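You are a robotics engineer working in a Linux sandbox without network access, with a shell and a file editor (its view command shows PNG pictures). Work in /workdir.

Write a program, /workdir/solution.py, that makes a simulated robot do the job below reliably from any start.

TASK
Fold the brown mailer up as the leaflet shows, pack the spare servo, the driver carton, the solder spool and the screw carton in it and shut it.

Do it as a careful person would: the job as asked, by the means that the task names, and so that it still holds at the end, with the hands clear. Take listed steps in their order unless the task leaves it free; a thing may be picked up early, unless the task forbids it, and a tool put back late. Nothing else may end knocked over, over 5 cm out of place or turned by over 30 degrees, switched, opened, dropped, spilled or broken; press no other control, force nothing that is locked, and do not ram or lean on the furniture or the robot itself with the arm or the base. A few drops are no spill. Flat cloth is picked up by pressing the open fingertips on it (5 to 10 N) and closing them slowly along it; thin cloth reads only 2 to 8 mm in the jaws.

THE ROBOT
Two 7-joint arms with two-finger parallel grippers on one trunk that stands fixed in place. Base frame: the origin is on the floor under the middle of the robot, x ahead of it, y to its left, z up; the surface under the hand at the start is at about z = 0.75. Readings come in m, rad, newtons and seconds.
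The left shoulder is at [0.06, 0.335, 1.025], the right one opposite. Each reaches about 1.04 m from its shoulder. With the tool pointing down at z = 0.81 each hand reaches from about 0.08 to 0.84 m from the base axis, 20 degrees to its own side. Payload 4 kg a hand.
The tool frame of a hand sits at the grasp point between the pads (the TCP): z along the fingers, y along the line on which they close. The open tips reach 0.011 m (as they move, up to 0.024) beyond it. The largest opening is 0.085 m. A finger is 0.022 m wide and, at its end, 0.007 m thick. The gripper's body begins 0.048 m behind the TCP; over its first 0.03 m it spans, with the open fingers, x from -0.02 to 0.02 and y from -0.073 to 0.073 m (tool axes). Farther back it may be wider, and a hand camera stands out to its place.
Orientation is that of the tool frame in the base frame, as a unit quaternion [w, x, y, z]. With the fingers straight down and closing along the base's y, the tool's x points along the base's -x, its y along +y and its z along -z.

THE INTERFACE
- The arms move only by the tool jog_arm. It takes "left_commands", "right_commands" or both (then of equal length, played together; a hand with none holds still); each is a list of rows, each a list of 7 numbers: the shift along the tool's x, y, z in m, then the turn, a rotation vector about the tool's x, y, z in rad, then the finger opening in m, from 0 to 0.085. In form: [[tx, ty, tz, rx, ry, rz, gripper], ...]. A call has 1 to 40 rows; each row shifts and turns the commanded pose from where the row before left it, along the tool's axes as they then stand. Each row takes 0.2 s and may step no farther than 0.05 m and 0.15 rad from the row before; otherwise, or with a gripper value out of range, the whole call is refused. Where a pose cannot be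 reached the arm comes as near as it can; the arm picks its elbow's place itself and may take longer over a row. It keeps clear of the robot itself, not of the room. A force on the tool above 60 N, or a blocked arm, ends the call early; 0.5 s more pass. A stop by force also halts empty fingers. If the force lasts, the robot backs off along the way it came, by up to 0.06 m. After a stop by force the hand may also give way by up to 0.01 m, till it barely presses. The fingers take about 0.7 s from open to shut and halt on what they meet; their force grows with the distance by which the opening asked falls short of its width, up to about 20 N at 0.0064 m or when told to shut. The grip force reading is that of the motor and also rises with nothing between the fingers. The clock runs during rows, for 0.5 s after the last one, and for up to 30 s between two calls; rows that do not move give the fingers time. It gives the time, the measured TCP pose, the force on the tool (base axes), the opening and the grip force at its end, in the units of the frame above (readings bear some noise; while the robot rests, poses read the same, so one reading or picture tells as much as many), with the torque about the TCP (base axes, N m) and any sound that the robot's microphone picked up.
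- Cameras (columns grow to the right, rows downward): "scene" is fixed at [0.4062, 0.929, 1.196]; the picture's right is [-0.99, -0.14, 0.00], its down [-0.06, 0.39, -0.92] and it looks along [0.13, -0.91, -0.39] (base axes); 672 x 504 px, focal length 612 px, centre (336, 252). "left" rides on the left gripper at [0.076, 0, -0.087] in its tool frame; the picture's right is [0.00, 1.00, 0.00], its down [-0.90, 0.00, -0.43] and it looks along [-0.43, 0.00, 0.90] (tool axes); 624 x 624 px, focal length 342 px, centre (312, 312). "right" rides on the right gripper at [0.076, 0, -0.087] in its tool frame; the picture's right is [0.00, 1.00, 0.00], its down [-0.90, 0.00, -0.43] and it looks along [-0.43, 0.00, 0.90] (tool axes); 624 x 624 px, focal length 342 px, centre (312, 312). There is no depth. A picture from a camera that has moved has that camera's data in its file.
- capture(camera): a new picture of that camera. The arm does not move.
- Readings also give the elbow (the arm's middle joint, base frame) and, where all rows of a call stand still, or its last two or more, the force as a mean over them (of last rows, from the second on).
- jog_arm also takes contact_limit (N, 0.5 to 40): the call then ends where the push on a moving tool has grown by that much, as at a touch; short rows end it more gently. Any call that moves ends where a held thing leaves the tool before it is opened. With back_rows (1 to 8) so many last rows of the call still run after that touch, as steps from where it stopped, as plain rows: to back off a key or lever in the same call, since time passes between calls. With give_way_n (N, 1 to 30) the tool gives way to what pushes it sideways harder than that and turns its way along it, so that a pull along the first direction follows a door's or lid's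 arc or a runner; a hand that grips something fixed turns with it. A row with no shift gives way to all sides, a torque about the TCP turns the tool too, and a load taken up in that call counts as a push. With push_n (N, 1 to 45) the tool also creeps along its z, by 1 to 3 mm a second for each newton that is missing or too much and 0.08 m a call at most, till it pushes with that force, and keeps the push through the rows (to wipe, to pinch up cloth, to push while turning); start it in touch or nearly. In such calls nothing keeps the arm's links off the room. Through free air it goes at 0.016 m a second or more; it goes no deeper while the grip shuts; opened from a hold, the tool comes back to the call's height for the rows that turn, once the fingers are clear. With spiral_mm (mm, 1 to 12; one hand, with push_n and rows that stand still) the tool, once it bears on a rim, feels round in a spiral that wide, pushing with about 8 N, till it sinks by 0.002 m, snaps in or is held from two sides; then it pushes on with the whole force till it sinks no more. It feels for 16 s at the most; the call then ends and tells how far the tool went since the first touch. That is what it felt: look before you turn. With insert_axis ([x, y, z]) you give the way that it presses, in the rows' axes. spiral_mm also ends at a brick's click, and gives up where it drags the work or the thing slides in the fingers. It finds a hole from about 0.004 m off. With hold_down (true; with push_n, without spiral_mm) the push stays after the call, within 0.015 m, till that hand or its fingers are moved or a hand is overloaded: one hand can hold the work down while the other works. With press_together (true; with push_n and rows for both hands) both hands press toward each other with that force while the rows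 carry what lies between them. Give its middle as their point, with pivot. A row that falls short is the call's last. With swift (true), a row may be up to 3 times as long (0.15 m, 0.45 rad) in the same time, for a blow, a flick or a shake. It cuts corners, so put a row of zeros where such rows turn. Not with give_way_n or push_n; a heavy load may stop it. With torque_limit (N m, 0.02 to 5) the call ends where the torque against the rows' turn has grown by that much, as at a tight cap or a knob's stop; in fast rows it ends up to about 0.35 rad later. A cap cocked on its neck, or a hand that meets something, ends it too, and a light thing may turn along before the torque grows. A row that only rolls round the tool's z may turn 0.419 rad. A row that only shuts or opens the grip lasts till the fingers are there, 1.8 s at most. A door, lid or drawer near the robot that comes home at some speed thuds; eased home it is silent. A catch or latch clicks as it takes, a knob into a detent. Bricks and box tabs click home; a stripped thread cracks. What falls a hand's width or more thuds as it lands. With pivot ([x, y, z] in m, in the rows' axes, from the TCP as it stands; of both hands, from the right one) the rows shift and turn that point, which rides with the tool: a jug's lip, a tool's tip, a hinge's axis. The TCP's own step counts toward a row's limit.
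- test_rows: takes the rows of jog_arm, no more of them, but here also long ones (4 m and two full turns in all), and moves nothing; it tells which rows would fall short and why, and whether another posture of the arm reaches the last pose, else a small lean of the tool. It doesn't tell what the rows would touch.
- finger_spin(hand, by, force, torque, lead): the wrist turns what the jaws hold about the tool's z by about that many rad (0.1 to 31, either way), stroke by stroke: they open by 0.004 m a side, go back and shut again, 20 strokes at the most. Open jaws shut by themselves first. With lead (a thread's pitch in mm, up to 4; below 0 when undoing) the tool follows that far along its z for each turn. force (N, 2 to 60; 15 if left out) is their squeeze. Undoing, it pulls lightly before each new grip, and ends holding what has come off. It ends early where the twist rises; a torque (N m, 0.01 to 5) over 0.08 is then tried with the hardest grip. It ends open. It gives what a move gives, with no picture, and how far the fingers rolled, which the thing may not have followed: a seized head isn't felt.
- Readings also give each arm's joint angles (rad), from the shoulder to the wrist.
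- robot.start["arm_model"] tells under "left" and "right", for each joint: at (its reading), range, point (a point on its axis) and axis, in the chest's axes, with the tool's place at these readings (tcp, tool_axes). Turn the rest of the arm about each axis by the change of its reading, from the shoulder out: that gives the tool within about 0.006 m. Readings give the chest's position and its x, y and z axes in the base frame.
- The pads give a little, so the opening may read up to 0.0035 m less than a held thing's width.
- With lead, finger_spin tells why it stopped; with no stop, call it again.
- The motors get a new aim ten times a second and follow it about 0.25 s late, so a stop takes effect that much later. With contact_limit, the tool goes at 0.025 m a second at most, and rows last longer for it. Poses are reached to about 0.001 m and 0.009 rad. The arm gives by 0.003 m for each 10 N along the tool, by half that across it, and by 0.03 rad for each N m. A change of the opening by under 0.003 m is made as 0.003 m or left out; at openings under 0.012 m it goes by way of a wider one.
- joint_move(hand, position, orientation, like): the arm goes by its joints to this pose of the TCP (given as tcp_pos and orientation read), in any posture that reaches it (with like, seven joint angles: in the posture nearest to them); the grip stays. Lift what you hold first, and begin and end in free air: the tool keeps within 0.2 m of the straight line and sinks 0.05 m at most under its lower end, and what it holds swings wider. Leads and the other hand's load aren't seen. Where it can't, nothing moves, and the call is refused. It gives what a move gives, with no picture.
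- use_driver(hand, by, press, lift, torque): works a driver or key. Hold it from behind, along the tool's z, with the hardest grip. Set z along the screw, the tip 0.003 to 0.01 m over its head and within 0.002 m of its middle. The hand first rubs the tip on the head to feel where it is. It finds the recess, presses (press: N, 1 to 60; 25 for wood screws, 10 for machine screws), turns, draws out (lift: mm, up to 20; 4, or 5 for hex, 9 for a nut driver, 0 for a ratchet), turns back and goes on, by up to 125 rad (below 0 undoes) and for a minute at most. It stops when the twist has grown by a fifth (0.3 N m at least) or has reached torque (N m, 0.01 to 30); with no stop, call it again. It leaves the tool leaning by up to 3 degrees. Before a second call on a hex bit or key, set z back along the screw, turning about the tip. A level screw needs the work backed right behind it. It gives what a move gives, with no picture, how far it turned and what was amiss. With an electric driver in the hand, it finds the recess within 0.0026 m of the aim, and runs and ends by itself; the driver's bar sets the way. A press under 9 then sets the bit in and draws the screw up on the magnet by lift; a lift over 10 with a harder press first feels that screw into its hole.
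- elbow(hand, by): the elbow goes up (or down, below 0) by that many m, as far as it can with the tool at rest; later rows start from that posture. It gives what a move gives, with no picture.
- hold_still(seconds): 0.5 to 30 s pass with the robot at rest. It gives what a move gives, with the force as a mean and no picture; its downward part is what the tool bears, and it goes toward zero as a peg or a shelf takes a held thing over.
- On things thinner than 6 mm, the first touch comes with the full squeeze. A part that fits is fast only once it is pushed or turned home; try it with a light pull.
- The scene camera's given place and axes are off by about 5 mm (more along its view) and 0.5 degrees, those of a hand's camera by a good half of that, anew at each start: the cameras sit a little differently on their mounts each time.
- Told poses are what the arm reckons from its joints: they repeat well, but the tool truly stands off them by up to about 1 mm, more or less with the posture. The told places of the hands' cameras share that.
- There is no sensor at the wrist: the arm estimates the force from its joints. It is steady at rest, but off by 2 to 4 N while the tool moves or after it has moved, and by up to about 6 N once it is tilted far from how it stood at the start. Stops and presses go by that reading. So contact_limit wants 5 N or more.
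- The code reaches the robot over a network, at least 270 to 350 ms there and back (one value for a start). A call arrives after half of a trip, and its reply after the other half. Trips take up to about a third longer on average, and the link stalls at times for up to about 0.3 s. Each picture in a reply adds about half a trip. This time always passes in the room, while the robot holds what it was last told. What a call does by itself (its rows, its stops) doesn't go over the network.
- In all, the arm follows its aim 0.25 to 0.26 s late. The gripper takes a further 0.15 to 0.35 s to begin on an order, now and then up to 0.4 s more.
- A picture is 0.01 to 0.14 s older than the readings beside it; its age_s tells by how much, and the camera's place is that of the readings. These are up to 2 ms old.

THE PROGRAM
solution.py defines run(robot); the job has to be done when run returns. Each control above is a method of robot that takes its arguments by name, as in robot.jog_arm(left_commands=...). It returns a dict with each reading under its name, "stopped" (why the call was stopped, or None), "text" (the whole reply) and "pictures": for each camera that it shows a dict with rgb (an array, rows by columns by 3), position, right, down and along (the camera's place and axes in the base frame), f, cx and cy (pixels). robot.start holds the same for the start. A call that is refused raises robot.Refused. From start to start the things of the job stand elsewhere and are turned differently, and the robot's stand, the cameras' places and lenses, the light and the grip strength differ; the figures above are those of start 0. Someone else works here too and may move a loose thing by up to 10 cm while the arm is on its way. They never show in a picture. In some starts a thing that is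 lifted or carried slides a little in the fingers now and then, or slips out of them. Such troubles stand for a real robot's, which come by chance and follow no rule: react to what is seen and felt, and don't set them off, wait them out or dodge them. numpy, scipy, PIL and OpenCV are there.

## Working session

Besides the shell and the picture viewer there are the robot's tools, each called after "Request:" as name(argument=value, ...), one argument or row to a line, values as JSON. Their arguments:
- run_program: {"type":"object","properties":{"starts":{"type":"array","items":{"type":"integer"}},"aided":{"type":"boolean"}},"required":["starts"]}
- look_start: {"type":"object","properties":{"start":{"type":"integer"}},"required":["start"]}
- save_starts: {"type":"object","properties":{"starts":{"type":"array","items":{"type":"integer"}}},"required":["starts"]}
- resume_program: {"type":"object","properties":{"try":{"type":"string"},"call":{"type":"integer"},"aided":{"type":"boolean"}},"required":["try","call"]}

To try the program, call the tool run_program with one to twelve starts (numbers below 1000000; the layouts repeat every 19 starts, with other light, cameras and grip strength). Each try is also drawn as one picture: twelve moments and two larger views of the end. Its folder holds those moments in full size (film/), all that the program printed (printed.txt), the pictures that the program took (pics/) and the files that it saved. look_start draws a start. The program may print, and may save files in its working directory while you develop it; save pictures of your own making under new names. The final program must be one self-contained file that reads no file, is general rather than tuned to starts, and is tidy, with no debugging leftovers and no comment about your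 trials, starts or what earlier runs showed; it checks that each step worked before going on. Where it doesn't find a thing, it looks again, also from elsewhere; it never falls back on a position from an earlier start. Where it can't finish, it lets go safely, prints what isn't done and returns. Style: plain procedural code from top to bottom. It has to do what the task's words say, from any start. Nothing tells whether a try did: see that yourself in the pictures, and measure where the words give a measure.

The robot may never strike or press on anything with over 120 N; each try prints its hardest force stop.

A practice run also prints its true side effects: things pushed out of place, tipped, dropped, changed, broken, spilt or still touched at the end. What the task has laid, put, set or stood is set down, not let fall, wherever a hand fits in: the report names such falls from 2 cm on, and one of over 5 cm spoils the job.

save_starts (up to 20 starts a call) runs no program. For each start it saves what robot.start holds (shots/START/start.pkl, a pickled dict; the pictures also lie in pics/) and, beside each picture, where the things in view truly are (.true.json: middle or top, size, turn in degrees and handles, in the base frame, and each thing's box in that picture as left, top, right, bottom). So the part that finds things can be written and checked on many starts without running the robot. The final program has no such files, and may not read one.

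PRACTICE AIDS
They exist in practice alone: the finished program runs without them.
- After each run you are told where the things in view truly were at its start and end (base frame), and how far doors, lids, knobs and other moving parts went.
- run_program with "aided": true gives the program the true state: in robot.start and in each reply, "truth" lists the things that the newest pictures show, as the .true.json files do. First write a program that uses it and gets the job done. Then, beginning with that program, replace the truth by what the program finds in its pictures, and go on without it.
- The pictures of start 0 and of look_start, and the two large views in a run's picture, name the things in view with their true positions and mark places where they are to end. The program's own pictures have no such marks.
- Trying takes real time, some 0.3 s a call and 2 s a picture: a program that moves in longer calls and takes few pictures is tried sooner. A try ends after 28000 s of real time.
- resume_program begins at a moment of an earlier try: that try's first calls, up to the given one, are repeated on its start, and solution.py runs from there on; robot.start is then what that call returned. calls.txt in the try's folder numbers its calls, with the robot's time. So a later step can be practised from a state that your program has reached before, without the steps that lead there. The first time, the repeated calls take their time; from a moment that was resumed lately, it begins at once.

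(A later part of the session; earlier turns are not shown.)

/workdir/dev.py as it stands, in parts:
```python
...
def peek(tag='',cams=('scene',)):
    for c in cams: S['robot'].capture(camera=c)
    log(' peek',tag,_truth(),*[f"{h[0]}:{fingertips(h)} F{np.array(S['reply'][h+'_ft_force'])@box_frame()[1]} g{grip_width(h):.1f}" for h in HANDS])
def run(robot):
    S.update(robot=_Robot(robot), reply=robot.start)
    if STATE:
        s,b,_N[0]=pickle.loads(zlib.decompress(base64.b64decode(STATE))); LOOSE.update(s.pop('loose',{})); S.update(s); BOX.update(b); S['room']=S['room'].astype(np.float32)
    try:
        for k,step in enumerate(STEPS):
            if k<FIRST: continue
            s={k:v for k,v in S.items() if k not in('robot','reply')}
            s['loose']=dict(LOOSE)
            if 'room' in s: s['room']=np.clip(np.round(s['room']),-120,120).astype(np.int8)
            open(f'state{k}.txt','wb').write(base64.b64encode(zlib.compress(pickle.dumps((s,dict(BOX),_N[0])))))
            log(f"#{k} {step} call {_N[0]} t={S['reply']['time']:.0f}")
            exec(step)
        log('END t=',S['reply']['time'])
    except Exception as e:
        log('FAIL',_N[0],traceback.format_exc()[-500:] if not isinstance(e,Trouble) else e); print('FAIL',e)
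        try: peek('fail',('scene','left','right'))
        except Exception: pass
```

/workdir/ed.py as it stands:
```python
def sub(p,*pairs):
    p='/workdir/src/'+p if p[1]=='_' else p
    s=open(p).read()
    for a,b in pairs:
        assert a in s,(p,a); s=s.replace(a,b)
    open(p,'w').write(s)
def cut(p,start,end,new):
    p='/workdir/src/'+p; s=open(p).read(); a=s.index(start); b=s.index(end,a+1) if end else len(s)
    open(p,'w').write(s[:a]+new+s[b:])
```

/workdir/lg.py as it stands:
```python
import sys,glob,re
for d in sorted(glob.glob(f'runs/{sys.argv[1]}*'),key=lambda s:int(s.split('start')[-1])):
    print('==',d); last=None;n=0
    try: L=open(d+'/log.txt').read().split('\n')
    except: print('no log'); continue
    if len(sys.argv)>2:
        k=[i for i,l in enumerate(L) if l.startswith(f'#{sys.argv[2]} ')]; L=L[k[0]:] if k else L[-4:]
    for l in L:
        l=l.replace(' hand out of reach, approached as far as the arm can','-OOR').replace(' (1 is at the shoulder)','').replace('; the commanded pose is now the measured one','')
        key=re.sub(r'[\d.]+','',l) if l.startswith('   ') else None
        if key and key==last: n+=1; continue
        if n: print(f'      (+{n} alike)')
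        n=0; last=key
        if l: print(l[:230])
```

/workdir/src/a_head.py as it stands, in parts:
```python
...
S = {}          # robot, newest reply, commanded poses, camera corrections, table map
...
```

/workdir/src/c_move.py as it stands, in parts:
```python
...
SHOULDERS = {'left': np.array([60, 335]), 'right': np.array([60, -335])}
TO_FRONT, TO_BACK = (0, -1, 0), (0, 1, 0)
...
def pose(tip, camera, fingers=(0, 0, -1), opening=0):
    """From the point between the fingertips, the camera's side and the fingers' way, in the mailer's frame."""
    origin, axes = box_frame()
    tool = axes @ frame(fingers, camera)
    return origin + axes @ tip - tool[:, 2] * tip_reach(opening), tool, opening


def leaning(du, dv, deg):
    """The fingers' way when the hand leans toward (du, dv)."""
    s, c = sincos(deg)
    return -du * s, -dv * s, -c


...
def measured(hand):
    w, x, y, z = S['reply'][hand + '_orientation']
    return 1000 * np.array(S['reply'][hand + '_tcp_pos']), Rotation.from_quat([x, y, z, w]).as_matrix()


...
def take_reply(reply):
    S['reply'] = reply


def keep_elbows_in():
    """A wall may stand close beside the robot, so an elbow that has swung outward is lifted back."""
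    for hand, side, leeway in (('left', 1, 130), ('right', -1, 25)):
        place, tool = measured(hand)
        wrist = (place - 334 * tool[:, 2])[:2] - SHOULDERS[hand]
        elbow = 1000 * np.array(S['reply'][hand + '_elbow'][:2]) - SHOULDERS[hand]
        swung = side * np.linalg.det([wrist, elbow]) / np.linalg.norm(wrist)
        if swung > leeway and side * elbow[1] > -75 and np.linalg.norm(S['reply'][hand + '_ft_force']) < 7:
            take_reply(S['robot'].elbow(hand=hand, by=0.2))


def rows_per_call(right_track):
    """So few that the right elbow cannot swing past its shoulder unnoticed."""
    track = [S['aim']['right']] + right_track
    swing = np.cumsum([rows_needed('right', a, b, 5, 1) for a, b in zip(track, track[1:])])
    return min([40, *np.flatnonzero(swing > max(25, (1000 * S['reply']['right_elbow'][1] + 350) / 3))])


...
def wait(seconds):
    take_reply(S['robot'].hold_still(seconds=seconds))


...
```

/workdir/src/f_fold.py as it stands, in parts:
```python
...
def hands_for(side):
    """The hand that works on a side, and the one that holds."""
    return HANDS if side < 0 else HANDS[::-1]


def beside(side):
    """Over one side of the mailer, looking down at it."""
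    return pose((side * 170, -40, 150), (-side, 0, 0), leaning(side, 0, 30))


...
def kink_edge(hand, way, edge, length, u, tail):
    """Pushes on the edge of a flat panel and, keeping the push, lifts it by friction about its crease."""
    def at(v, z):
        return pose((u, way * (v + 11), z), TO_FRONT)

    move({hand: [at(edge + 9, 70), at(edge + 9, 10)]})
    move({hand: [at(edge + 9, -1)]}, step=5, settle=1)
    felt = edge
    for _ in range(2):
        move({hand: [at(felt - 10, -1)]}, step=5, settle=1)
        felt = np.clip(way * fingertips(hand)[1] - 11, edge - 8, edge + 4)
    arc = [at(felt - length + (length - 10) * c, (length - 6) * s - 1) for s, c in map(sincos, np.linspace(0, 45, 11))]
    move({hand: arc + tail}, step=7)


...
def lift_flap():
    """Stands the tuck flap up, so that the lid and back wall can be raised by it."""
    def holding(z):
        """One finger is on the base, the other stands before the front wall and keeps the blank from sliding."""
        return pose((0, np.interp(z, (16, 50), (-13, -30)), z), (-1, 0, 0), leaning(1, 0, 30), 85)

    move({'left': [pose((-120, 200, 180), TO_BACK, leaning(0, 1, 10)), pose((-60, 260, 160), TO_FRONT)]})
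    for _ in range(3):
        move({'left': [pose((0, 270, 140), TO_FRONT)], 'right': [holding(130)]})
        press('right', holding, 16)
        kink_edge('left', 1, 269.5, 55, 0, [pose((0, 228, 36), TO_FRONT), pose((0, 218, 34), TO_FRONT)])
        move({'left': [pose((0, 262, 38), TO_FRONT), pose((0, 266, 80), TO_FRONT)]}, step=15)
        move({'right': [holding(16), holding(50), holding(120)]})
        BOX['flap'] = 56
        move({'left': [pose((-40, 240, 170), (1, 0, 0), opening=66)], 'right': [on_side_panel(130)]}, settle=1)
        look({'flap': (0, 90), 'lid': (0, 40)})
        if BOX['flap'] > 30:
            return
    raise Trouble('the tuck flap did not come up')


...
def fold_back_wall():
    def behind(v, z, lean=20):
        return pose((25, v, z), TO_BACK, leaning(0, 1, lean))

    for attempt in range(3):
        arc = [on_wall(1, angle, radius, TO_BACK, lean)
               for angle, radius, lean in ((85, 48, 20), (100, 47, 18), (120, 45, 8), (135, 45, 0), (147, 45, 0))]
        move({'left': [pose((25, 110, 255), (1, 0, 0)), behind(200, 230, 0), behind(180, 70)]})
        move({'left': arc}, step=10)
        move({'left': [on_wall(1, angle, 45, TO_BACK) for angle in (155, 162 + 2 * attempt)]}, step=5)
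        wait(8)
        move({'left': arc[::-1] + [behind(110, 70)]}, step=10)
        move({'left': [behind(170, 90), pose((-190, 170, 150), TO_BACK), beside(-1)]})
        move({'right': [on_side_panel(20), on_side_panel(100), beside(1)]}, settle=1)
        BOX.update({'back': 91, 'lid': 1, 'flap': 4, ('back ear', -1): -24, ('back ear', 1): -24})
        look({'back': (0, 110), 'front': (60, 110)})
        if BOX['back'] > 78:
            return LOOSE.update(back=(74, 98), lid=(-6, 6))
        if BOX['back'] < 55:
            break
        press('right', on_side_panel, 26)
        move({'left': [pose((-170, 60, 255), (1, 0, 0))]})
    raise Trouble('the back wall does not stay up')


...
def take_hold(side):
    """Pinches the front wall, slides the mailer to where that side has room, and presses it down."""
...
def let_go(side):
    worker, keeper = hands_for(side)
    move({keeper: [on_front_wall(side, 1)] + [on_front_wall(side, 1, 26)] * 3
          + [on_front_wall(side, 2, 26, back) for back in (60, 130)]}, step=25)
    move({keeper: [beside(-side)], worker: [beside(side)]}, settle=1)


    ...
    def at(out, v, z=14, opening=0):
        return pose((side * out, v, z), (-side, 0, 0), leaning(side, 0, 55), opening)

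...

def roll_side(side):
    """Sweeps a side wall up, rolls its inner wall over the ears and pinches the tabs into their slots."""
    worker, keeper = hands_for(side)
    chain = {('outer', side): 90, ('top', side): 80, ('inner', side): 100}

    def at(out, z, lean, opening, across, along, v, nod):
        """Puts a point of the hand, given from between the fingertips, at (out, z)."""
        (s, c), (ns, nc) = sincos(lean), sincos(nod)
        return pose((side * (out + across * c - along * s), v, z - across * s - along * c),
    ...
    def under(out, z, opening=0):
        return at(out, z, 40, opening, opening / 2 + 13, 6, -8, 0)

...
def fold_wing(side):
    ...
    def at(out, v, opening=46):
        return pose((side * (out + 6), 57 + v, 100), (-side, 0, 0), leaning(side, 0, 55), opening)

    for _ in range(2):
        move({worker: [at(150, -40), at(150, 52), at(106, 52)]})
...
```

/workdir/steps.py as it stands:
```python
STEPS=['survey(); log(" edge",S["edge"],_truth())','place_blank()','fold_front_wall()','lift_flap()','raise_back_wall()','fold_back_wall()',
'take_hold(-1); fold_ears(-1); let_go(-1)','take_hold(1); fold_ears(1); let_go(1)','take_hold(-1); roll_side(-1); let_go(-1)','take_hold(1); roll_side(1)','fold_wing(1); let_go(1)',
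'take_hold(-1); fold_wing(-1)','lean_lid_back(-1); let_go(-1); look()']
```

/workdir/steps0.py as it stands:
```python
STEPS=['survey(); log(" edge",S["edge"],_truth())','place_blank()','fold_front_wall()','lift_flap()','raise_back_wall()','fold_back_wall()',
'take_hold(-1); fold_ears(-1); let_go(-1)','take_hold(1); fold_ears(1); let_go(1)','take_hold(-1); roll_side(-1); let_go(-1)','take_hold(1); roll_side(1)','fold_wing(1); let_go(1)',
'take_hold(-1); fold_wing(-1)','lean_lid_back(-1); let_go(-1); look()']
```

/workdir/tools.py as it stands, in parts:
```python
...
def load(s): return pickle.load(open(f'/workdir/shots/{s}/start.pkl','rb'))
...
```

Request:
run_program(
  starts=[0,1,13],
  aided=true,
)

```text
start 0: the program ran to its end; ended at 525 s after 229 calls; force stops 0; side effects: spares box is still touched; spares box front is still touched; picture: runs/051_start0/film.png
truly, at the start (base frame, m): brown mailer middle [0.459, 0.173, 0.751], turned 61.0 degrees; spare servo middle [0.61, -0.079, 0.766], turned -132.0 degrees; brown mailer inside top [0.456, 0.175, 0.753], turned 61.0 degrees; driver carton middle [0.554, -0.142, 0.764], turned -132.0 degrees; solder spool middle [0.542, -0.019, 0.765], turned -132.0 degrees; screw carton middle [0.486, -0.082, 0.764], turned -132.0 degrees; picking board middle [0.548, -0.081, 0.753], turned -132.0 degrees; brown mailer left inner wall middle [0.374, 0.018, 0.751], turned to 0.0 degrees (shut 90.0, open 0.0); brown mailer back wall middle [0.386, 0.213, 0.751], turned to -0.0 degrees (shut 90.0, open 0.0); brown mailer left front ear middle [0.481, 0.043, 0.751], turned to -0.0 degrees (shut 90.0, open 0.0); brown mailer left wall top middle [0.389, 0.046, 0.751], turned to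 0.0 degrees (shut 90.0, open 0.0); brown mailer right back ear middle [0.438, 0.303, 0.751], turned to 0.0 degrees (shut 90.0, open 0.0); brown mailer lid middle [0.315, 0.252, 0.751], turned to -0.0 degrees (shut 90.0, open 0.0); brown mailer left back ear middle [0.338, 0.122, 0.751], turned to 0.0 degrees (shut 90.0, open 0.0); brown mailer left outer wall middle [0.405, 0.074, 0.751], turned to -0.0 degrees (shut 90.0, open 0.0); brown mailer right outer wall middle [0.513, 0.272, 0.751], turned to -0.0 degrees (shut 90.0, open 0.0)
truly, at the end (base frame, m): brown mailer middle [0.372, 0.186, 0.751], turned -90.0 degrees; spare servo middle [0.61, -0.079, 0.766], turned -132.0 degrees; brown mailer inside top [0.376, 0.186, 0.753], turned -90.0 degrees; driver carton middle [0.554, -0.142, 0.764], turned -132.0 degrees; solder spool middle [0.542, -0.019, 0.765], turned -132.0 degrees; screw carton middle [0.486, -0.082, 0.764], turned -132.0 degrees; brown mailer front wall middle [0.317, 0.186, 0.78], turned to 89.6 degrees (shut 90.0, open 0.0); brown mailer right front ear middle [0.341, 0.105, 0.779], turned to 86.9 degrees (shut 90.0, open 0.0); brown mailer right back ear middle [0.406, 0.104, 0.782], turned to 84.6 degrees (shut 90.0, open 0.0); brown mailer right outer wall middle [0.371, 0.074, 0.752], turned to 0.7 degrees (shut 90.0, open 0.0); brown mailer left front ear middle [0.341, 0.267, 0.779], turned to 88.2 degrees (shut 90.0, open 0.0); brown mailer back wall middle [0.43, 0.186, 0.78], turned to 81.2 degrees (shut 90.0, open 0.0); brown mailer left inner wall middle [0.372, 0.278, 0.813], turned to 71.5 degrees (shut 90.0, open 0.0); brown mailer left outer wall middle [0.372, 0.288, 0.775], turned to 52.0 degrees (shut 90.0, open 0.0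); brown mailer left back ear middle [0.407, 0.269, 0.782], turned to 82.7 degrees (shut 90.0, open 0.0); brown mailer left wall top middle [0.372, 0.305, 0.801], turned to 38.2 degrees (shut 90.0, open 0.0)
truly, parts that move: brown mailer left inner wall turns from 90 (shut) to 0 (open) degrees: 0 at the start, 0 to 120 on the way, 71.5 at the end; brown mailer back wall turns from 90 (shut) to 0 (open) degrees: -0 at the start, -0 to 151.2 on the way, 81.2 at the end; brown mailer left front ear turns from 90 (shut) to 0 (open) degrees: -0 at the start, -13.7 to 154.7 on the way, 88.2 at the end; brown mailer left wall top turns from 90 (shut) to 0 (open) degrees: 0 at the start, 0 to 70.2 on the way, 38.2 at the end; brown mailer right back ear turns from 90 (shut) to 0 (open) degrees: 0 at the start, -39.1 to 148 on the way, 84.6 at the end; brown mailer lid turns from 90 (shut) to 0 (open) degrees: -0 at the start, -0.1 to 9 on the way, 0.5 at the end; brown mailer left back ear turns from 90 (shut) to 0 (open) degrees: 0 at the start, -39.1 to 144.6 on the way, 82.7 at the end; brown mailer left outer wall turns from 90 (shut) to 0 (open) degrees: -0 at the start, -0 to 90.5 on the way, 52 at the end
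FAIL a side wall does not lock in its slots

start 1: the program ran to its end; ended at 530 s after 229 calls; force stops 0; side effects: none; picture: runs/051_start1/film.png
truly, at the start (base frame, m): brown mailer middle [0.367, 0.246, 0.751], turned -114.0 degrees; spare servo middle [0.368, -0.221, 0.766], turned 168.0 degrees; brown mailer inside top [0.371, 0.244, 0.753], turned -114.0 degrees; driver carton middle [0.286, -0.205, 0.764], turned 168.0 degrees; solder spool middle [0.386, -0.133, 0.765], turned 168.0 degrees; screw carton middle [0.304, -0.116, 0.764], turned 168.0 degrees; picking board middle [0.336, -0.169, 0.753], turned 168.0 degrees; brown mailer back wall middle [0.443, 0.212, 0.751], turned to -0.0 degrees (shut 90.0, open 0.0); brown mailer right back ear middle [0.399, 0.118, 0.751], turned to 0.0 degrees (shut 90.0, open 0.0); brown mailer right outer wall middle [0.321, 0.144, 0.751], turned to -0.0 degrees (shut 90.0, open 0.0); brown mailer lid middle [0.517, 0.178, 0.751], turned to -0.0 degrees (shut 90.0, open 0.0); brown mailer left back ear middle [0.484, 0.307, 0.751], turned to 0.0 degrees (shut 90.0, open 0.0); brown mailer right lid wing middle [0.479, 0.093, 0.751], turned to 0.0 degrees (shut 90.0, open 0.0); brown mailer front wall middle [0.292, 0.28, 0.751], turned to 0.0 degrees (shut 90.0, open 0.0); brown mailer left outer wall middle [0.413, 0.349, 0.751], turned to -0.0 degrees (shut 90.0, open 0.0); brown mailer right wall top middle [0.307, 0.114, 0.751], turned to 0.0 degrees (shut 90.0, open 0.0)
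truly, at the end (base frame, m): brown mailer middle [0.38, 0.17, 0.751], turned -90.0 degrees; spare servo middle [0.368, -0.221, 0.766], turned 168.0 degrees; brown mailer inside top [0.384, 0.17, 0.753], turned -90.0 degrees; driver carton middle [0.286, -0.205, 0.764], turned 168.0 degrees; screw carton middle [0.304, -0.116, 0.764], turned 168.0 degrees; brown mailer left wall top middle [0.38, 0.293, 0.797], turned to 43.7 degrees (shut 90.0, open 0.0); brown mailer left inner wall middle [0.38, 0.268, 0.813], turned to 62.8 degrees (shut 90.0, open 0.0); brown mailer right wall top middle [0.38, 0.09, 0.81], turned to 78.6 degrees (shut 90.0, open 0.0); brown mailer right lid wing middle [0.458, 0.101, 0.863], turned to 98.1 degrees (shut 90.0, open 0.0); brown mailer left outer wall middle [0.38, 0.273, 0.773], turned to 46.7 degrees (shut 90.0, open 0.0); brown mailer right front ear middle [0.35, 0.09, 0.779], turned to 89.5 degrees (shut 90.0, open 0.0); brown mailer left lid wing middle [0.457, 0.239, 0.863], turned to 98.7 degrees (shut 90.0, open 0.0); brown mailer right outer wall middle [0.38, 0.087, 0.781], turned to 89.6 degrees (shut 90.0, open 0.0); brown mailer left front ear middle [0.349, 0.25, 0.779], turned to 88.6 degrees (shut 90.0, open 0.0); brown mailer right inner wall middle [0.38, 0.094, 0.782], turned to 100.6 degrees (shut 90.0, open 0.0); brown mailer right back ear middle [0.413, 0.09, 0.781], turned to 89.4 degrees (shut 90.0, open 0.0)
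truly, parts that move: brown mailer back wall turns from 90 (shut) to 0 (open) degrees: -0 at the start, -0 to 152.8 on the way, 85.2 at the end; brown mailer right back ear turns from 90 (shut) to 0 (open) degrees: 0 at the start, -45.3 to 146.9 on the way, 89.4 at the end; brown mailer right outer wall turns from 90 (shut) to 0 (open) degrees: -0 at the start, -0 to 90.5 on the way, 89.6 at the end; brown mailer lid turns from 90 (shut) to 0 (open) degrees: -0 at the start, -37.2 to 7.7 on the way, -37.2 at the end; brown mailer left back ear turns from 90 (shut) to 0 (open) degrees: 0 at the start, -45.3 to 146.4 on the way, 85.6 at the end; brown mailer right lid wing turns from 90 (shut) to 0 (open) degrees: 0 at the start, 0 to 172 on the way, 98.1 at the end; brown mailer front wall turns from 90 (shut) to 0 (open) degrees: 0 at the start, 0 to 141.2 on the way, 89.7 at the end; brown mailer left outer wall turns from 90 (shut) to 0 (open) degrees: -0 at the start, -0 to 90.5 on the way, 46.7 at the end

start 13: the program ran to its end; ended at 430 s after 189 calls; force stops 1, the hardest at 60 N; side effects: spares box front is still touched; picture: runs/051_start13/film.png
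truly, at the start (base frame, m): brown mailer middle [0.35, 0.163, 0.751], turned 28.0 degrees; spare servo middle [0.285, -0.27, 0.766], turned 95.0 degrees; brown mailer inside top [0.348, 0.167, 0.753], turned 28.0 degrees; driver carton middle [0.278, -0.187, 0.764], turned 95.0 degrees; solder spool middle [0.374, -0.263, 0.765], turned 95.0 degrees; screw carton middle [0.368, -0.179, 0.764], turned 95.0 degrees; brown mailer right front ear middle [0.479, 0.139, 0.751], turned to -0.0 degrees (shut 90.0, open 0.0); brown mailer right wall top middle [0.478, 0.231, 0.751], turned to 0.0 degrees (shut 90.0, open 0.0); brown mailer right inner wall middle [0.506, 0.246, 0.751], turned to 0.0 degrees (shut 90.0, open 0.0); brown mailer right outer wall middle [0.449, 0.216, 0.751], turned to -0.0 degrees (shut 90.0, open 0.0); brown mailer front wall middle [0.388, 0.09, 0.751], turned to 0.0 degrees (shut 90.0, open 0.0); brown mailer right back ear middle [0.403, 0.284, 0.751], turned to 0.0 degrees (shut 90.0, open 0.0); picking board middle [0.326, -0.225, 0.753], turned 95.0 degrees; mailer leaflet middle [0.757, 0.031, 0.883], turned -80.0 degrees; orange t-shirt middle [0.615, -0.464, 0.789], its own corners (two of the hem, then the upper outer ends) [[0.62, -0.383, 0.756], [0.638, -0.459, 0.755], [0.517, -0.48, 0.755], [0.688, -0.403, 0.757]], the middle of its top edge [0.563, -0.556, 0.756], 17% lying open; shirt tub middle [0.605, -0.455, 0.79], turned -180.0 degrees
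truly, at the end (base frame, m): brown mailer middle [0.386, 0.171, 0.751], turned -90.0 degrees; spare servo middle [0.285, -0.27, 0.766], turned 95.0 degrees; brown mailer inside top [0.39, 0.171, 0.753], turned -90.0 degrees; driver carton middle [0.278, -0.187, 0.764], turned 95.0 degrees; solder spool middle [0.374, -0.263, 0.765], turned 95.0 degrees; screw carton middle [0.368, -0.179, 0.764], turned 95.0 degrees; brown mailer front wall middle [0.329, 0.172, 0.78], turned to 83.2 degrees (shut 90.0, open 0.0); brown mailer left front ear middle [0.353, 0.252, 0.782], turned to 89.6 degrees (shut 90.0, open 0.0); brown mailer left inner wall middle [0.387, 0.265, 0.816], turned to 64.6 degrees (shut 90.0, open 0.0); brown mailer left outer wall middle [0.387, 0.273, 0.774], turned to 51.2 degrees (shut 90.0, open 0.0); brown mailer left back ear middle [0.418, 0.253, 0.779], turned to 85.9 degrees (shut 90.0, open 0.0); brown mailer right front ear middle [0.352, 0.09, 0.782], turned to 86.9 degrees (shut 90.0, open 0.0); brown mailer left wall top middle [0.387, 0.291, 0.8], turned to 37.9 degrees (shut 90.0, open 0.0); brown mailer back wall middle [0.441, 0.171, 0.781], turned to 89.3 degrees (shut 90.0, open 0.0); brown mailer lid middle [0.442, 0.171, 0.862], turned to 0.2 degrees (shut 90.0, open 0.0); brown mailer right back ear middle [0.417, 0.09, 0.779], turned to 86.7 degrees (shut 90.0, open 0.0)
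truly, parts that move: brown mailer right front ear turns from 90 (shut) to 0 (open) degrees: -0 at the start, -9.6 to 150 on the way, 86.9 at the end; brown mailer right wall top turns from 90 (shut) to 0 (open) degrees: 0 at the start, -0.6 to 0 on the way, -0.4 at the end; brown mailer right inner wall turns from 90 (shut) to 0 (open) degrees: 0 at the start, 0 to 0.6 on the way, 0.4 at the end; brown mailer right outer wall turns from 90 (shut) to 0 (open) degrees: -0 at the start, -0 to 4.9 on the way, 0.5 at the end; brown mailer front wall turns from 90 (shut) to 0 (open) degrees: 0 at the start, 0 to 139.5 on the way, 83.2 at the end; brown mailer right back ear turns from 90 (shut) to 0 (open) degrees: 0 at the start, -51.6 to 150.1 on the way, 86.7 at the end; brown mailer left front ear turns from 90 (shut) to 0 (open) degrees: -0 at the start, -9.6 to 152.6 on the way, 89.6 at the end; brown mailer back wall turns from 90 (shut) to 0 (open) degrees: -0 at the start, -0 to 154.5 on the way, 89.3 at the end
FAIL a move was stopped: stopped in row 2 (left hand): the force on the tool passed its limit at 60 N (the readings are from after the stop); the commanded pose is now the measured one
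```

```bash
cd /workdir; python3 lg.py 051 | grep -v "^#[0-4]" | cut -c1-190
```

```text
== runs/051_start0
   lift14 left 0.49>0.49 dt1.1 Fz -1>1 -1>-0
   lift16 left 0.50>0.49 dt1.3 Fz 0>1 -0>-0
   lift18 left 0.49>0.47 dt1.2 Fz 2>-1 -0>-0
 edge 285.0 err -0.1,0.8,-0.1 | 
   lift32 left 0.52>0.43 dt1.9 Fz 1>0 -0>-0
   lift34 left 0.48>0.42 dt1.9 Fz 0>0 1>0
 look@37 q[0.93] (459,174,61)  err 0.6,0.5,0.1 | 
 look@45 q[0.96] (491,199,-12)  err -0.9,0.7,0.0 | 
 look@48 q[0.92] (492,199,-12)  err -0.3,0.7,0.3 | 
 look@56 q[0.95] (414,197,-91)  err -0.9,-1.3,-0.6 | 
 look@60 q[0.99] (414,196,-91)  err 0.5,-0.7,-0.7 | 
  press left [ 0.   5.7 28.9] [ 0.  20.7  7.9]
  kinked [ 0.1 20.6  7.9] F[ 0.1  5.5 28.8] [ 22.  -98.4  38.7] F[-0.1 -0.   0. ]
 look@75 q[0.88] (414,196,-91) FW~1 err 0.2,-0.5,-0.7 | 
  press left [-1.1  4.4 31.4] [-0.4 20.5  7.9]
  kinked [-0.3 20.7  7.9] F[-0.8  5.1 30.7] [  21.9 -108.2   38.6] F[  3.5 -11.3   4.6]
 look@90 q[0.96] (413,196,-91) FW~86 err 0.3,0.0,-0.7 | FW=84
  press right [ 0.6  1.4 11.7] [ -3.  -11.3   7. ]
  kinked [ -2.5 227.4  52.1] F[-3.2  7.6 19.2] [ -5.  -21.6   6.3] F[ 2.4 -9.9 12.5]
 look@107 q[0.84] (415,195,-89) TF~35 LID~-0 err -0.7,-0.8,-0.0 | TF=37
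  press right [-0.4  0.1 20.7] [163.1  -0.4   7.3]
  g raise_back_wall 3.3
#5 fold_back_wall() call 117 t=252
   !!124 stopped in row 3 (right hand): LTT
 look@127 q[0.66, 0.66, 0.66] (414,193,-89) BW~89 FW~84 err -0.4,-0.7,0.4 | 
#6 take_hold(-1); fold_ears(-1); let_go(-1) call 127 t=284
 look@130 q[0.66, 0.66, 0.66] (414,194,-89) BW~92 LID~-4 FW~84 err -0.7,-1.1,0.3 | RBE=-18 TF=5
  g take_hold 2.7
 look@135 q[0.7, 0.71, 0.71] (371,182,-90) BW~92 LID~-10 err -1.0,-1.5,-0.1 | BW=85 FW=90
   lift138 left 0.65>0.57 dt2.1 Fz -0>2 14>14
 look@146 q[0.8] (372,182,-90) BW~82 LID~0 LFE~87 LBE~87 err 0.1,-1.0,-0.4 | BW=82 LBE=83 LFE=88
#7 take_hold(1); fold_ears(1); let_go(1) call 148 t=334
 look@151 q[0.71, 0.71, 0.71] (372,180,-91) BW~82 LID~1 FW~84 err -0.1,-0.6,0.2 | FW=84
  g take_hold 2.7
 look@156 q[0.62, 0.63, 0.63] (376,319,-91) BW~82 LID~-2 err 0.5,0.1,-0.6 | FW=90
 look@166 q[0.84] (376,319,-90) BW~83 LID~-1 RFE~87 RBE~87 err 0.2,-0.4,-0.4 | RBE=85 RFE=87
#8 take_hold(-1); roll_side(-1); let_go(-1) call 168 t=383
 look@171 q[0.89] (375,319,-91) BW~82 LID~0 FW~84 err -0.1,-1.1,-0.6 | FW=84
  g take_hold 2.7
 look@176 q[0.82] (371,183,-90) BW~81 LID~0 err 0.0,-0.7,-0.1 | FW=90
   lift178 left 0.73>0.73 dt1.1 Fz -0>-0 3>4
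   lift180 left 0.75>0.74 dt1.4 Fz 2>0 2>2
      (+2 alike)
  g roll_side 9.6
 look@192 q[0.83] (371,184,-90) BW~81 LID~-0 LOW~50 err -0.1,-1.0,-0.4 | LIW=64 LOW=52
   lift194 left 0.73>0.73 dt1.1 Fz 1>1 3>3
      (+1 alike)
   lift198 left 0.74>0.73 dt1.4 Fz -1>-0 1>1
      (+1 alike)
   lift202 left 0.71>0.66 dt2.0 Fz 1>-0 14>14
  g roll_side 9.3
 look@209 q[0.83] (371,185,-91) BW~81 LID~-1 LOW~51 err -0.3,-1.1,-0.6 | LIW=71
   lift211 left 0.73>0.73 dt1.2 Fz 1>1 2>3
   lift213 left 0.75>0.74 dt1.6 Fz 2>-0 1>1
   lift215 left 0.75>0.73 dt1.4 Fz -0>1 0>0
   lift217 left 0.73>0.73 dt1.2 Fz 1>1 16>16
   lift219 left 0.71>0.66 dt2.1 Fz 1>-2 15>15
  g roll_side 9.3
 look@226 q[0.81] (370,186,-91) BW~81 LID~-1 LOW~51 err -0.3,-1.6,-0.6 | 
FAIL 226 a side wall does not lock in its slots
 peek fail err -0.3,-1.6,-0.6 | LWT=38 l:[-169.5  -39.9  150.4] F[-0.4 -0.1  0.3] g0.0 r:[ 14.8 -53.1   7.7] F[ 1.8  0.7 13.1] g3.3
== runs/051_start1
   lift14 left 0.52>0.51 dt1.2 Fz -1>-0 -1>-1
   lift16 left 0.52>0.46 dt1.6 Fz 0>-1 -1>-1
 edge 186.0 err 1.7,0.3,-0.3 | 
   lift31 left 0.52>0.47 dt1.5 Fz -0>-0 1>1
      (+1 alike)
 look@37 q[0.96] (367,244,-114)  err 1.6,1.1,-0.3 | 
 look@45 q[0.91] (332,161,-89)  err 2.1,-0.4,-0.4 | 
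 look@49 q[0.99] (332,161,-89)  err 1.7,-0.1,-0.4 | 
  press left [-1.6  4.3 34. ] [-0.7 20.6  7.8]
  kinked [-0.6 20.7  7.8] F[-1.4  4.9 33.2] [  25.7 -109.1   37.8] F[ -0.5 -13.2   5.9]
 look@64 q[0.92] (332,161,-89) FW~88 err 1.6,0.9,-0.3 | FW=84
  press right [ 1.2 -0.4 12.4] [ -0.2 -10.7   6.1]
   lift73 left 0.36>0.25 dt2.6 Fz 0>-0 13>12
  kinked [ -3.2 229.5  51.7] F[-4.   8.1 23. ] [ -1.8 -19.9   5.6] F[-0.8 -9.7 13. ]
 look@82 q[0.84] (335,159,-88) TF~35 LID~-0 err 2.1,-0.7,0.4 | TF=38
  press right [-0.1 -0.6 21.1] [167.8   0.4   7.5]
  g raise_back_wall 3.1
#5 fold_back_wall() call 92 t=196
   !!99 stopped in row 3 (right hand): LTT
 look@102 q[0.72, 0.72, 0.72] (335,160,-88) BW~89 FW~82 err 0.7,-0.4,-0.6 | 
#6 take_hold(-1); fold_ears(-1); let_go(-1) call 102 t=230
 look@105 q[0.7, 0.7, 0.7] (335,160,-87) BW~89 LID~1 FW~82 err 1.2,-0.3,-0.4 | FW=81 RBE=-21 TF=5
  g take_hold 2.9
 look@110 q[0.78] (378,169,-90) BW~89 LID~-6 err 0.5,0.7,-0.3 | BW=86 FW=90
   lift117 left 0.62>0.52 dt2.1 Fz 2>3 13>13
 look@121 q[0.83] (378,169,-90) BW~80 LID~-1 LFE~87 LBE~87 err 1.8,-0.1,-0.4 | BW=80 LBE=86 LFE=90
#7 take_hold(1); fold_ears(1); let_go(1) call 123 t=280
 look@126 q[0.77] (379,167,-90) BW~80 LID~1 FW~84 err 1.6,0.1,-0.3 | FW=84
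  g take_hold 2.9
 look@131 q[0.66, 0.67, 0.67] (375,316,-90) BW~81 LID~-2 err 2.6,-0.7,-0.3 | FW=90
 look@141 q[0.77] (375,317,-90) BW~83 LID~-1 RFE~87 RBE~87 err 1.1,-0.9,0.1 | BW=82 RBE=84 RFE=85
#8 take_hold(-1); roll_side(-1); let_go(-1) call 143 t=326
 look@146 q[0.84] (375,316,-90) BW~82 LID~-1 FW~85 err 1.5,-0.1,0.2 | FW=84
  g take_hold 2.9
 look@151 q[0.87] (379,170,-90) BW~82 LID~-1 err 1.5,0.6,-0.0 | FW=90
   lift153 left 0.72>0.72 dt1.1 Fz 2>2 1>2
      (+4 alike)
  g roll_side 9.6
 look@168 q[0.94] (382,172,-91) BW~83 LID~1 LOW~89 err 1.1,0.6,-0.6 | LIW=108 LOW=90 LWT=71
#9 take_hold(1); roll_side(1) call 170 t=385
 look@173 q[0.85] (383,173,-91) BW~82 LID~3 FW~90 err 0.7,-0.1,0.3 | LBE=90
  g take_hold 2.9
 look@178 q[0.78] (375,317,-90) BW~83 LID~0 err 1.5,-0.2,-0.1 | 
   lift180 right -0.28>-0.28 dt1.2 Fz 18>17 -1>-0
      (+2 alike)
  g roll_side 9.1
 look@194 q[0.93] (372,315,-89) BW~85 LID~-0 ROW~89 err 2.9,-1.6,1.2 | BW=85 RFE=90 RIW=104 ROW=90
  g fold_wing 7.2
 look@200 q[0.78] (374,316,-89) BW~89 LID~-4 RLW~95 err 2.5,-0.6,-0.1 | BW=87 LIW=88 LOW=84 LWT=46 RIW=102
 look@205 q[0.65, 0.62, 0.62] (383,324,-91) BW~85 LID~-1 FW~93 err 1.2,-1.4,0.2 | FW=88 LIW=64 RBE=90 RLW=98 RWT=77
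 look@208 q[0.6, 0.59, 0.59] (386,323,-91) BW~88 LID~-3 FW~87 err 1.8,2.2,0.4 | 
  g take_hold 2.9
 look@213 q[0.7, 0.41, 0.41] (379,171,-91) BW~87 LID~-1 err 1.1,0.3,-0.7 | FW=90
   !!216 stopped in row 8 (left hand): LTT
  g fold_wing 8.4
 look@220 q[0.63, 0.44, 0.44] (379,170,-89) BW~80 LID~1 LLW~95 err 4.2,0.3,0.5 | BW=83 RIW=100 RWT=79
 look@225 q[0.65, 0.44, 0.44] (379,171,-90) BW~85 LID~-37 TF~56 err 1.8,1.0,0.1 | BW=85 LBE=86
 look@229 q[0.64, 0.63, 0.63] (380,168,-90) BW~86 LID~-35 TF~56 err 1.6,-0.3,0.4 | LLW=99 LOW=47 LWT=44
END t= 529.0
== runs/051_start13
   lift14 left 0.50>0.50 dt1.3 Fz 1>2 -0>-0
      (+1 alike)
 edge 189.0 err 0.2,-0.3,0.0 | 
   lift31 left 0.51>0.45 dt1.7 Fz 2>1 1>1
   lift33 left 0.48>0.40 dt2.2 Fz 2>3 -0>-0
 look@37 q[0.86] (351,163,28)  err 0.7,-0.1,-0.2 | 
 look@45 q[0.96] (402,147,-19)  err 0.8,0.0,0.0 | 
 look@48 q[0.95] (401,146,-19)  err 0.7,-0.5,-0.2 | 
 look@56 q[0.95] (331,146,-88)  err 0.7,0.5,-0.0 | 
 look@60 q[0.99] (331,147,-88)  err -0.1,0.5,-0.1 | 
  press left [-1.4  6.4 34.4] [ 0.  19.3  8.2]
  kinked [ 0.2 19.6  8.2] F[-1.3  6.7 33.7] [  24.3 -109.9   38. ] F[  0.7 -10.5   4.1]
 look@75 q[0.94] (332,147,-88) FW~85 err -0.1,1.6,0.1 | FW=82
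   lift77 left 0.41>0.31 dt2.6 Fz 2>0 0>0
  press right [ 0.6  0.1 13.7] [ -1.4 -12.5   7.4]
  kinked [ -1.2 229.1  51.9] F[-6.8  9.7 29.2] [ -2.8 -22.5   6.8] F[  2.  -11.2  15.4]
 look@93 q[0.85] (334,144,-86) TF~37 LID~1 err 1.0,0.5,0.3 | TF=39
  press right [ 0.9 -2.3 24.1] [166.   -1.8   8.1]
  g raise_back_wall 2.9
#5 fold_back_wall() call 103 t=224
   !!110 stopped in row 3 (right hand): LTT
 look@113 q[0.83] (333,144,-86) BW~91 FW~78 err -0.1,0.9,0.5 | 
#6 take_hold(-1); fold_ears(-1); let_go(-1) call 113 t=257
 look@116 q[0.83] (333,144,-85) BW~91 LID~0 FW~78 err 0.0,1.2,0.6 | FW=78 RBE=-24 TF=5
  g take_hold 2.9
 look@121 q[0.78] (377,170,-90) BW~88 LID~1 err 0.5,0.9,0.2 | BW=88 FW=90
   lift128 left 0.62>0.54 dt2.0 Fz 1>3 13>13
 look@132 q[0.88] (378,170,-90) BW~82 LID~0 LFE~87 LBE~87 err -0.1,1.7,0.2 | BW=82 LBE=86 LFE=90
#7 take_hold(1); fold_ears(1); let_go(1) call 134 t=305
 look@137 q[0.83] (378,170,-89) BW~82 LID~1 FW~83 err 0.1,1.1,0.6 | FW=83
  g take_hold 2.9
 look@142 q[0.72, 0.73, 0.73] (375,271,-90) BW~82 LID~1 err -0.1,0.3,0.3 | FW=90
 look@152 q[0.8] (375,271,-90) BW~83 LID~-1 RFE~87 RBE~87 err -0.2,0.4,0.2 | RBE=87 RFE=87
#8 take_hold(-1); roll_side(-1); let_go(-1) call 154 t=355
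 look@157 q[0.91] (377,272,-90) BW~83 LID~-0 FW~83 err 0.3,0.9,0.3 | FW=83
  g take_hold 2.9
 look@162 q[0.86] (377,169,-89) BW~82 LID~-0 err 1.0,1.0,0.7 | FW=90
   lift164 left 0.72>0.72 dt1.2 Fz 1>1 4>4
      (+3 alike)
  g roll_side 9.2
 look@178 q[0.94] (379,169,-89) BW~84 LID~1 LOW~89 err -1.0,0.7,-0.5 | BW=84 LIW=109 LOW=90 LWT=69
#9 take_hold(1); roll_side(1) call 180 t=418
 look@183 q[0.89] (381,167,-89) BW~83 LID~1 FW~83 err -0.1,0.7,0.0 | FW=83 LIW=65 LOW=51 LWT=48
  g take_hold 12.7
   !!186 stopped in row 2 (left hand): the force on the tool passed its limit at 60 N (the readings are from after the stop)
FAIL 186 a move was stopped: stopped in row 2 (left hand): the force on the tool passed its limit at 60 N (the readings are from after the stop)
 peek fail err 3.8,-5.3,1.0 | BW=89 LWT=38 l:[-16.3 -48.6  24.5] F[-3.6 -2.4  1.6] g25.6 r:[166.9 -43.7 149.1] F[ 0.8 -0.6  1.7] g0.0
```

```bash
cd /workdir && grep -h -i "heard\|click" runs/03[4-6]*/printed.txt | cut -c1-200 | head -5; python3 - <<'E'
from ed import *
cut('c_move.py','def keep_elbows_in','def rows_per_call','''def keep_elbow_in():
    """A wall stands close on the right, so the right elbow is lifted back where it has swung outward."""
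    place, tool = measured('right')
    wrist = (place - 334 * tool[:, 2])[:2] - SHOULDERS['right']
    elbow = 1000 * np.array(S['reply']['right_elbow'][:2]) - SHOULDERS['right']
    swung = np.linalg.det([elbow, wrist]) / np.linalg.norm(wrist)
    if swung > 25 and elbow[1] < 65 and np.linalg.norm(S['reply']['right_ft_force']) < 7:
        take_reply(S['robot'].elbow(hand='right', by=0.2))


''')
sub('c_move.py',("keep_elbows_in()","keep_elbow_in()"))
sub('f_fold.py',("at(edge + 9, -1)]}","at(edge + 9, -2.5)]}"),("at(felt - 10, -1)","at(felt - 10, -2.5)"),("np.linspace(0, 45, 11))]","np.linspace(0, 33, 8))]"),
("[pose((0, 228, 36), TO_FRONT), pose((0, 218, 34), TO_FRONT)])","[pose((0, 240, 24), TO_FRONT), pose((0, 217, 26), TO_FRONT)])"),
("[pose((0, 262, 38), TO_FRONT), pose((0, 266, 80), TO_FRONT)]","[pose((0, 262, 30), TO_FRONT), pose((0, 266, 80), TO_FRONT)]"),
("162 + 2 * attempt)]}, step=5)\n        wait(8)","162 + 2 * attempt)]}, step=5)\n        wait(25)"),
("def roll_side(side):",'''def by_lid(side, out, v, opening=46):
    """Open fingers that reach in from a side, level with the lid's wing."""
    return pose((side * (out + 6), 57 + v, 100), (-side, 0, 0), leaning(side, 0, 55), opening)


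def right_back_wall(side):
    """Nudges the back wall upright; while it leans back, its ears keep the side walls from locking."""
    worker = hands_for(side)[0]
    move({worker: [by_lid(side, 150, 8), by_lid(side, 80, 8)]})
    move({worker: [by_lid(side, 80, -38)]}, step=10, settle=15)
    move({worker: [by_lid(side, 80, -4), by_lid(side, 150, -4), beside(side)]}, step=15)


def roll_side(side):'''),
("""    for _ in range(3):
        move({worker: [under(215, 90)]""","""    for _ in range(3):
        right_back_wall(side)
        move({worker: [under(215, 90)]"""),
("""        return pose((side * (out + 6), 57 + v, 100), (-side, 0, 0), leaning(side, 0, 55), opening)

    for _ in range(2):""","""        return by_lid(side, out, v, opening)

    for _ in range(2):"""))
sub('dev.py',("def run(robot):","""_move=move; _PK=[]
def move(paths,*a,**k):
    import sys
    _move(paths,*a,**k)
    f=sys._getframe(1)
    if f.f_code.co_name in _PK: peek(f'{f.f_code.co_name[:6]}{f.f_lineno-f.f_code.co_firstlineno}',_CAMS)
_CAMS=['scene']
def run(robot):"""))
E
cp steps0.py steps.py; cat >> steps.py <<'E'
_PK+=['roll_side','right_back_wall']; _CAMS+=['right']
STEPS[8]='take_hold(-1); roll_side(-1); wait(10); peek("later",_CAMS); let_go(-1)'
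E
python3 mk.py 8 051_start0 8
```

```text
   !! heard: click, click
   !! heard: click, click
runs/051_start0 ['#8 take_hold(-1); roll_side(-1); let_go(-1) call 168 t=383\n']
```

Request:
resume_program(
  try="051_start0",
  call=168,
  aided=true,
)

```text
start 0: the program ran to its end; ended at 473 s after 56 calls; force stops 0; side effects: none; picture: runs/052_start0/film.png
truly, at the start (base frame, m): brown mailer middle [0.459, 0.173, 0.751], turned 61.0 degrees; spare servo middle [0.61, -0.079, 0.766], turned -132.0 degrees; brown mailer inside top [0.456, 0.175, 0.753], turned 61.0 degrees; driver carton middle [0.554, -0.142, 0.764], turned -132.0 degrees; solder spool middle [0.542, -0.019, 0.765], turned -132.0 degrees; screw carton middle [0.486, -0.082, 0.764], turned -132.0 degrees; picking board middle [0.548, -0.081, 0.753], turned -132.0 degrees; brown mailer left inner wall middle [0.374, 0.018, 0.751], turned to 0.0 degrees (shut 90.0, open 0.0); brown mailer back wall middle [0.386, 0.213, 0.751], turned to -0.0 degrees (shut 90.0, open 0.0); brown mailer left front ear middle [0.481, 0.043, 0.751], turned to -0.0 degrees (shut 90.0, open 0.0); brown mailer left wall top middle [0.389, 0.046, 0.751], turned to 0.0 degrees (shut 90.0, open 0.0); brown mailer right back ear middle [0.438, 0.303, 0.751], turned to 0.0 degrees (shut 90.0, open 0.0); brown mailer lid middle [0.315, 0.252, 0.751], turned to -0.0 degrees (shut 90.0, open 0.0); brown mailer left back ear middle [0.338, 0.122, 0.751], turned to 0.0 degrees (shut 90.0, open 0.0); brown mailer left outer wall middle [0.405, 0.074, 0.751], turned to -0.0 degrees (shut 90.0, open 0.0); brown mailer right outer wall middle [0.513, 0.272, 0.751], turned to -0.0 degrees (shut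 90.0, open 0.0)
truly, at the end (base frame, m): brown mailer middle [0.372, 0.183, 0.751], turned -92.0 degrees; spare servo middle [0.61, -0.079, 0.766], turned -132.0 degrees; brown mailer inside top [0.376, 0.183, 0.753], turned -92.0 degrees; driver carton middle [0.554, -0.142, 0.764], turned -132.0 degrees; solder spool middle [0.542, -0.019, 0.765], turned -132.0 degrees; screw carton middle [0.486, -0.082, 0.764], turned -132.0 degrees; brown mailer left lid wing middle [0.434, 0.275, 0.862], turned to 1.2 degrees (shut 90.0, open 0.0); brown mailer right lid wing middle [0.43, 0.089, 0.862], turned to 0.1 degrees (shut 90.0, open 0.0); brown mailer left wall top middle [0.374, 0.264, 0.81], turned to 79.2 degrees (shut 90.0, open 0.0); brown mailer right inner wall middle [0.367, 0.007, 0.753], turned to 0.3 degrees (shut 90.0, open 0.0); brown mailer right front ear middle [0.339, 0.103, 0.779], turned to 87.0 degrees (shut 90.0, open 0.0); brown mailer left front ear middle [0.343, 0.264, 0.779], turned to 89.5 degrees (shut 90.0, open 0.0); brown mailer left outer wall middle [0.374, 0.267, 0.781], turned to 89.6 degrees (shut 90.0, open 0.0); brown mailer right wall top middle [0.368, 0.039, 0.752], turned to -0.1 degrees (shut 90.0, open 0.0); brown mailer left inner wall middle [0.374, 0.26, 0.782], turned to 100.0 degrees (shut 90.0, open 0.0); brown mailer right back ear middle [0.402, 0.1, 0.781], turned to 84.7 degrees (shut 90.0, open 0.0)
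truly, parts that move: brown mailer left inner wall turns from 90 (shut) to 0 (open) degrees: 0 at the start, 0 to 109.1 on the way, 100 at the end; brown mailer back wall turns from 90 (shut) to 0 (open) degrees: -0 at the start, -0 to 151.2 on the way, 86.2 at the end; brown mailer left front ear turns from 90 (shut) to 0 (open) degrees: -0 at the start, -13.7 to 154.7 on the way, 89.5 at the end; brown mailer left wall top turns from 90 (shut) to 0 (open) degrees: 0 at the start, 0 to 99.1 on the way, 79.2 at the end; brown mailer right back ear turns from 90 (shut) to 0 (open) degrees: 0 at the start, -39.1 to 148 on the way, 84.7 at the end; brown mailer lid turns from 90 (shut) to 0 (open) degrees: -0 at the start, -0.1 to 9 on the way, 1.1 at the end; brown mailer left back ear turns from 90 (shut) to 0 (open) degrees: 0 at the start, -39.1 to 144.6 on the way, 89.5 at the end; brown mailer left outer wall turns from 90 (shut) to 0 (open) degrees: -0 at the start, -0 to 90.5 on the way, 89.6 at the end
```

```bash
cd /workdir && python3 lg.py 052 | cut -c1-200 | head -50
```

```text
== runs/052_start0
#8 take_hold(-1); roll_side(-1); wait(10); peek("later",_CAMS); let_go(-1) call 168 t=383
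 look@171 q[0.89] (375,319,-91) BW~82 LID~1 FW~84 err -0.1,-1.0,-0.6 | FW=84 LFE=88 RBE=85 RFE=87 TF=5
  g take_hold 3.3
 look@176 q[0.82] (371,183,-91) BW~81 LID~0 err 0.3,-0.7,-0.6 | BW=81 FW=90 LBE=83
 peek right_3 err 0.3,-0.7,-0.6 |  l:[-85.5  65.   99.7] F[1.8 0.9 0. ] g46.5 r:[ 16.  -53.2   9.2] F[ 2.7 -1.9 13.4] g2.7
 peek right_4 err 0.3,-0.7,-0.6 | BW=93 LLW=10 LID=7 l:[-85.4  19.2 100.5] F[-0.   4.   2.8] g47.1 r:[ 15.8 -53.1   9. ] F[ 3.  -1.9 14.1] g2.7
 peek right_5 err 0.3,-0.7,-0.6 | BW=90 LLW=1 LID=1 l:[-169.8  -40.5  150.4] F[ 0.3 -1.1  0.9] g0.0 r:[ 15.6 -53.    9. ] F[ 2.1 -1.4 13.2] g2.7
 peek roll_s26 err 0.3,0.3,0.4 |  l:[-220.7   -7.3   76.7] F[-1.3 -1.4  1.1] g0.0 r:[ 15.4 -53.9   9.2] F[0.3 1.5 2. ] g2.7
 peek roll_s27 err -0.7,0.3,0.4 tilt5 | ROW=5 l:[-227.8   -7.7    8.9] F[-0.3 -1.   0.5] g0.0 r:[ 17.5 -55.   14.7] F[1.8 0.4 2.1] g2.7
 peek roll_s28 err -1.7,0.3,0.4 tilt5 | LIW=2 LOW=5 LWT=3 l:[-191.4   -7.7    8.8] F[-3.6  0.3 -0.3] g0.0 r:[ 17.2 -54.6  14.7] F[2.5 0.5 1. ] g2.7
 peek roll_s29 err -0.7,0.3,0.4 | BW=88 LIW=6 LOW=11 LWT=7 ROW=1 l:[-191.4   -7.9    9.1] F[-3.1  0.2 -0.5] g0.0 r:[ 15.6 -54.2   8.8] F[ 6.8 -1.5 15.6] g2.7
 peek roll_s30 err -0.7,-0.7,0.4 | LBE=90 LFE=90 LIW=15 LOW=90 LWT=43 l:[-72.   -8.   64.1] F[-1.8  0.2  2.1] g38.1 r:[ 15.8 -53.9   8.6] F[ 6.5 -0.6 14.7] g3.3
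 peek roll_s32 err -0.7,-0.7,0.4 | BW=86 LIW=35 LWT=99 l:[-61.5  14.9  25.4] F[ 0.6 -0.1  2. ] g46.8 r:[ 15.3 -53.7   8.5] F[ 5.7 -0.6 14.5] g3.3
 peek roll_s33 err 0.3,-0.7,0.4 | LIW=49 l:[-65.5  14.4  13.4] F[ 0.9 -1.   1. ] g38.4 r:[ 15.  -53.6   8.5] F[ 5.5 -0.2 14.1] g3.3
 peek roll_s34 err 0.3,-0.7,0.4 | LIW=109 LWT=71 l:[-80.4  14.4  15.3] F[-2.9 -0.5  0.1] g9.6 r:[ 14.5 -53.5   8.2] F[ 4.7 -0.2 13.7] g3.3
  g roll_side 9.6
 peek roll_s37 err 0.3,-0.7,0.4 | LIW=101 LWT=78 l:[-78.4  14.7  16. ] F[0.2 1.7 0.7] g20.4 r:[ 14.5 -53.3   8.1] F[ 4.5  0.1 13.8] g3.3
 peek roll_s38 err 0.3,-0.7,0.4 |  l:[-78.8 -10.8  95.4] F[0.9 0.3 1.1] g20.4 r:[ 14.4 -53.4   8.1] F[ 4.1  0.4 12.4] g3.3
 peek roll_s39 err 0.3,-0.7,0.4 |  l:[-169.5  -40.3  150.5] F[-0.5  0.6 -2.1] g0.0 r:[ 14.3 -53.4   8. ] F[ 4.4 -0.1 13.2] g3.3
 look@219 q[0.97] (371,184,-92) BW~86 LID~2 LOW~88 err -0.6,-1.1,-0.5 | 
 peek later err 0.4,-1.0,-0.5 |  l:[-167.8  -42.9  150.4] F[-0.5  0.6 -2.1] g0.0 r:[ 15.9 -52.7   7.8] F[ 3.5  0.2 12.8] g3.3
END t= 472.9
```

```bash
cd /workdir
python3 - <<'E'
import glob,json,cv2,numpy as np
ims=[]
for s in (0,5,7,10,13,14):
    fs=sorted(glob.glob(f'runs/041_start{s}/pics/*right.png'))[2:]
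    f=fs[0]; im=cv2.imread(f); hsv=cv2.cvtColor(im,cv2.COLOR_BGR2HSV); m=(abs(hsv[...,0].astype(int)-85)<12)&(hsv[...,1]>70)&(hsv[...,2]>60)
    y,x=np.median(np.argwhere(m),0).astype(int); x=np.clip(x,110,514); y=np.clip(y,110,514)
    ims.append(cv2.resize(im[y-110:y+110,x-110:x+110],None,fx=2,fy=2,interpolation=cv2.INTER_CUBIC))
cv2.imwrite('v/a.png',np.vstack([np.hstack(ims[:3]),np.hstack(ims[3:])]))
E
python3 - <<'E'
import json
for s in range(19):
    T={}
    import glob
    for f in glob.glob(f'/workdir/shots/{s}/pics/*.true.json'):
        d=json.load(open(f))
        for t in (d if isinstance(d,list) else d.get('things',d)): T[t['name']]=t
    b=T.get('picking board'); tub=T.get('shirt tub')
    print(s,b and (b['centre'][:2],b['yaw']),tub and (tub['centre'][:2],tub['size'],tub['yaw']))
E
```

```text
0 ([0.548, -0.081], -132.0) None
1 ([0.336, -0.169], 168.0) None
2 ([0.365, -0.14], 70.0) ([0.655, -0.355], [0.3, 0.23, 0.08], -180.0)
3 ([0.376, -0.249], 86.0) None
4 ([0.329, -0.153], 18.0) ([0.605, -0.405], [0.3, 0.23, 0.08], 180.0)
5 ([0.46, -0.103], -87.0) None
6 ([0.5, -0.21], -90.0) None
7 ([0.433, -0.109], 160.0) None
8 ([0.387, -0.117], -90.0) None
9 ([0.479, -0.201], -136.0) ([0.655, -0.455], [0.3, 0.23, 0.08], -180.0)
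10 None ([0.605, -0.505], [0.3, 0.23, 0.08], -180.0)
11 ([0.469, -0.193], -90.0) None
12 ([0.543, -0.283], -94.0) None
13 ([0.326, -0.225], 95.0) ([0.605, -0.455], [0.3, 0.23, 0.08], -180.0)
14 None None
15 ([0.398, -0.211], 100.0) None
16 ([0.401, -0.24], -89.0) None
17 ([0.485, -0.138], -5.0) ([0.655, -0.405], [0.3, 0.23, 0.08], -180.0)
18 None None
```

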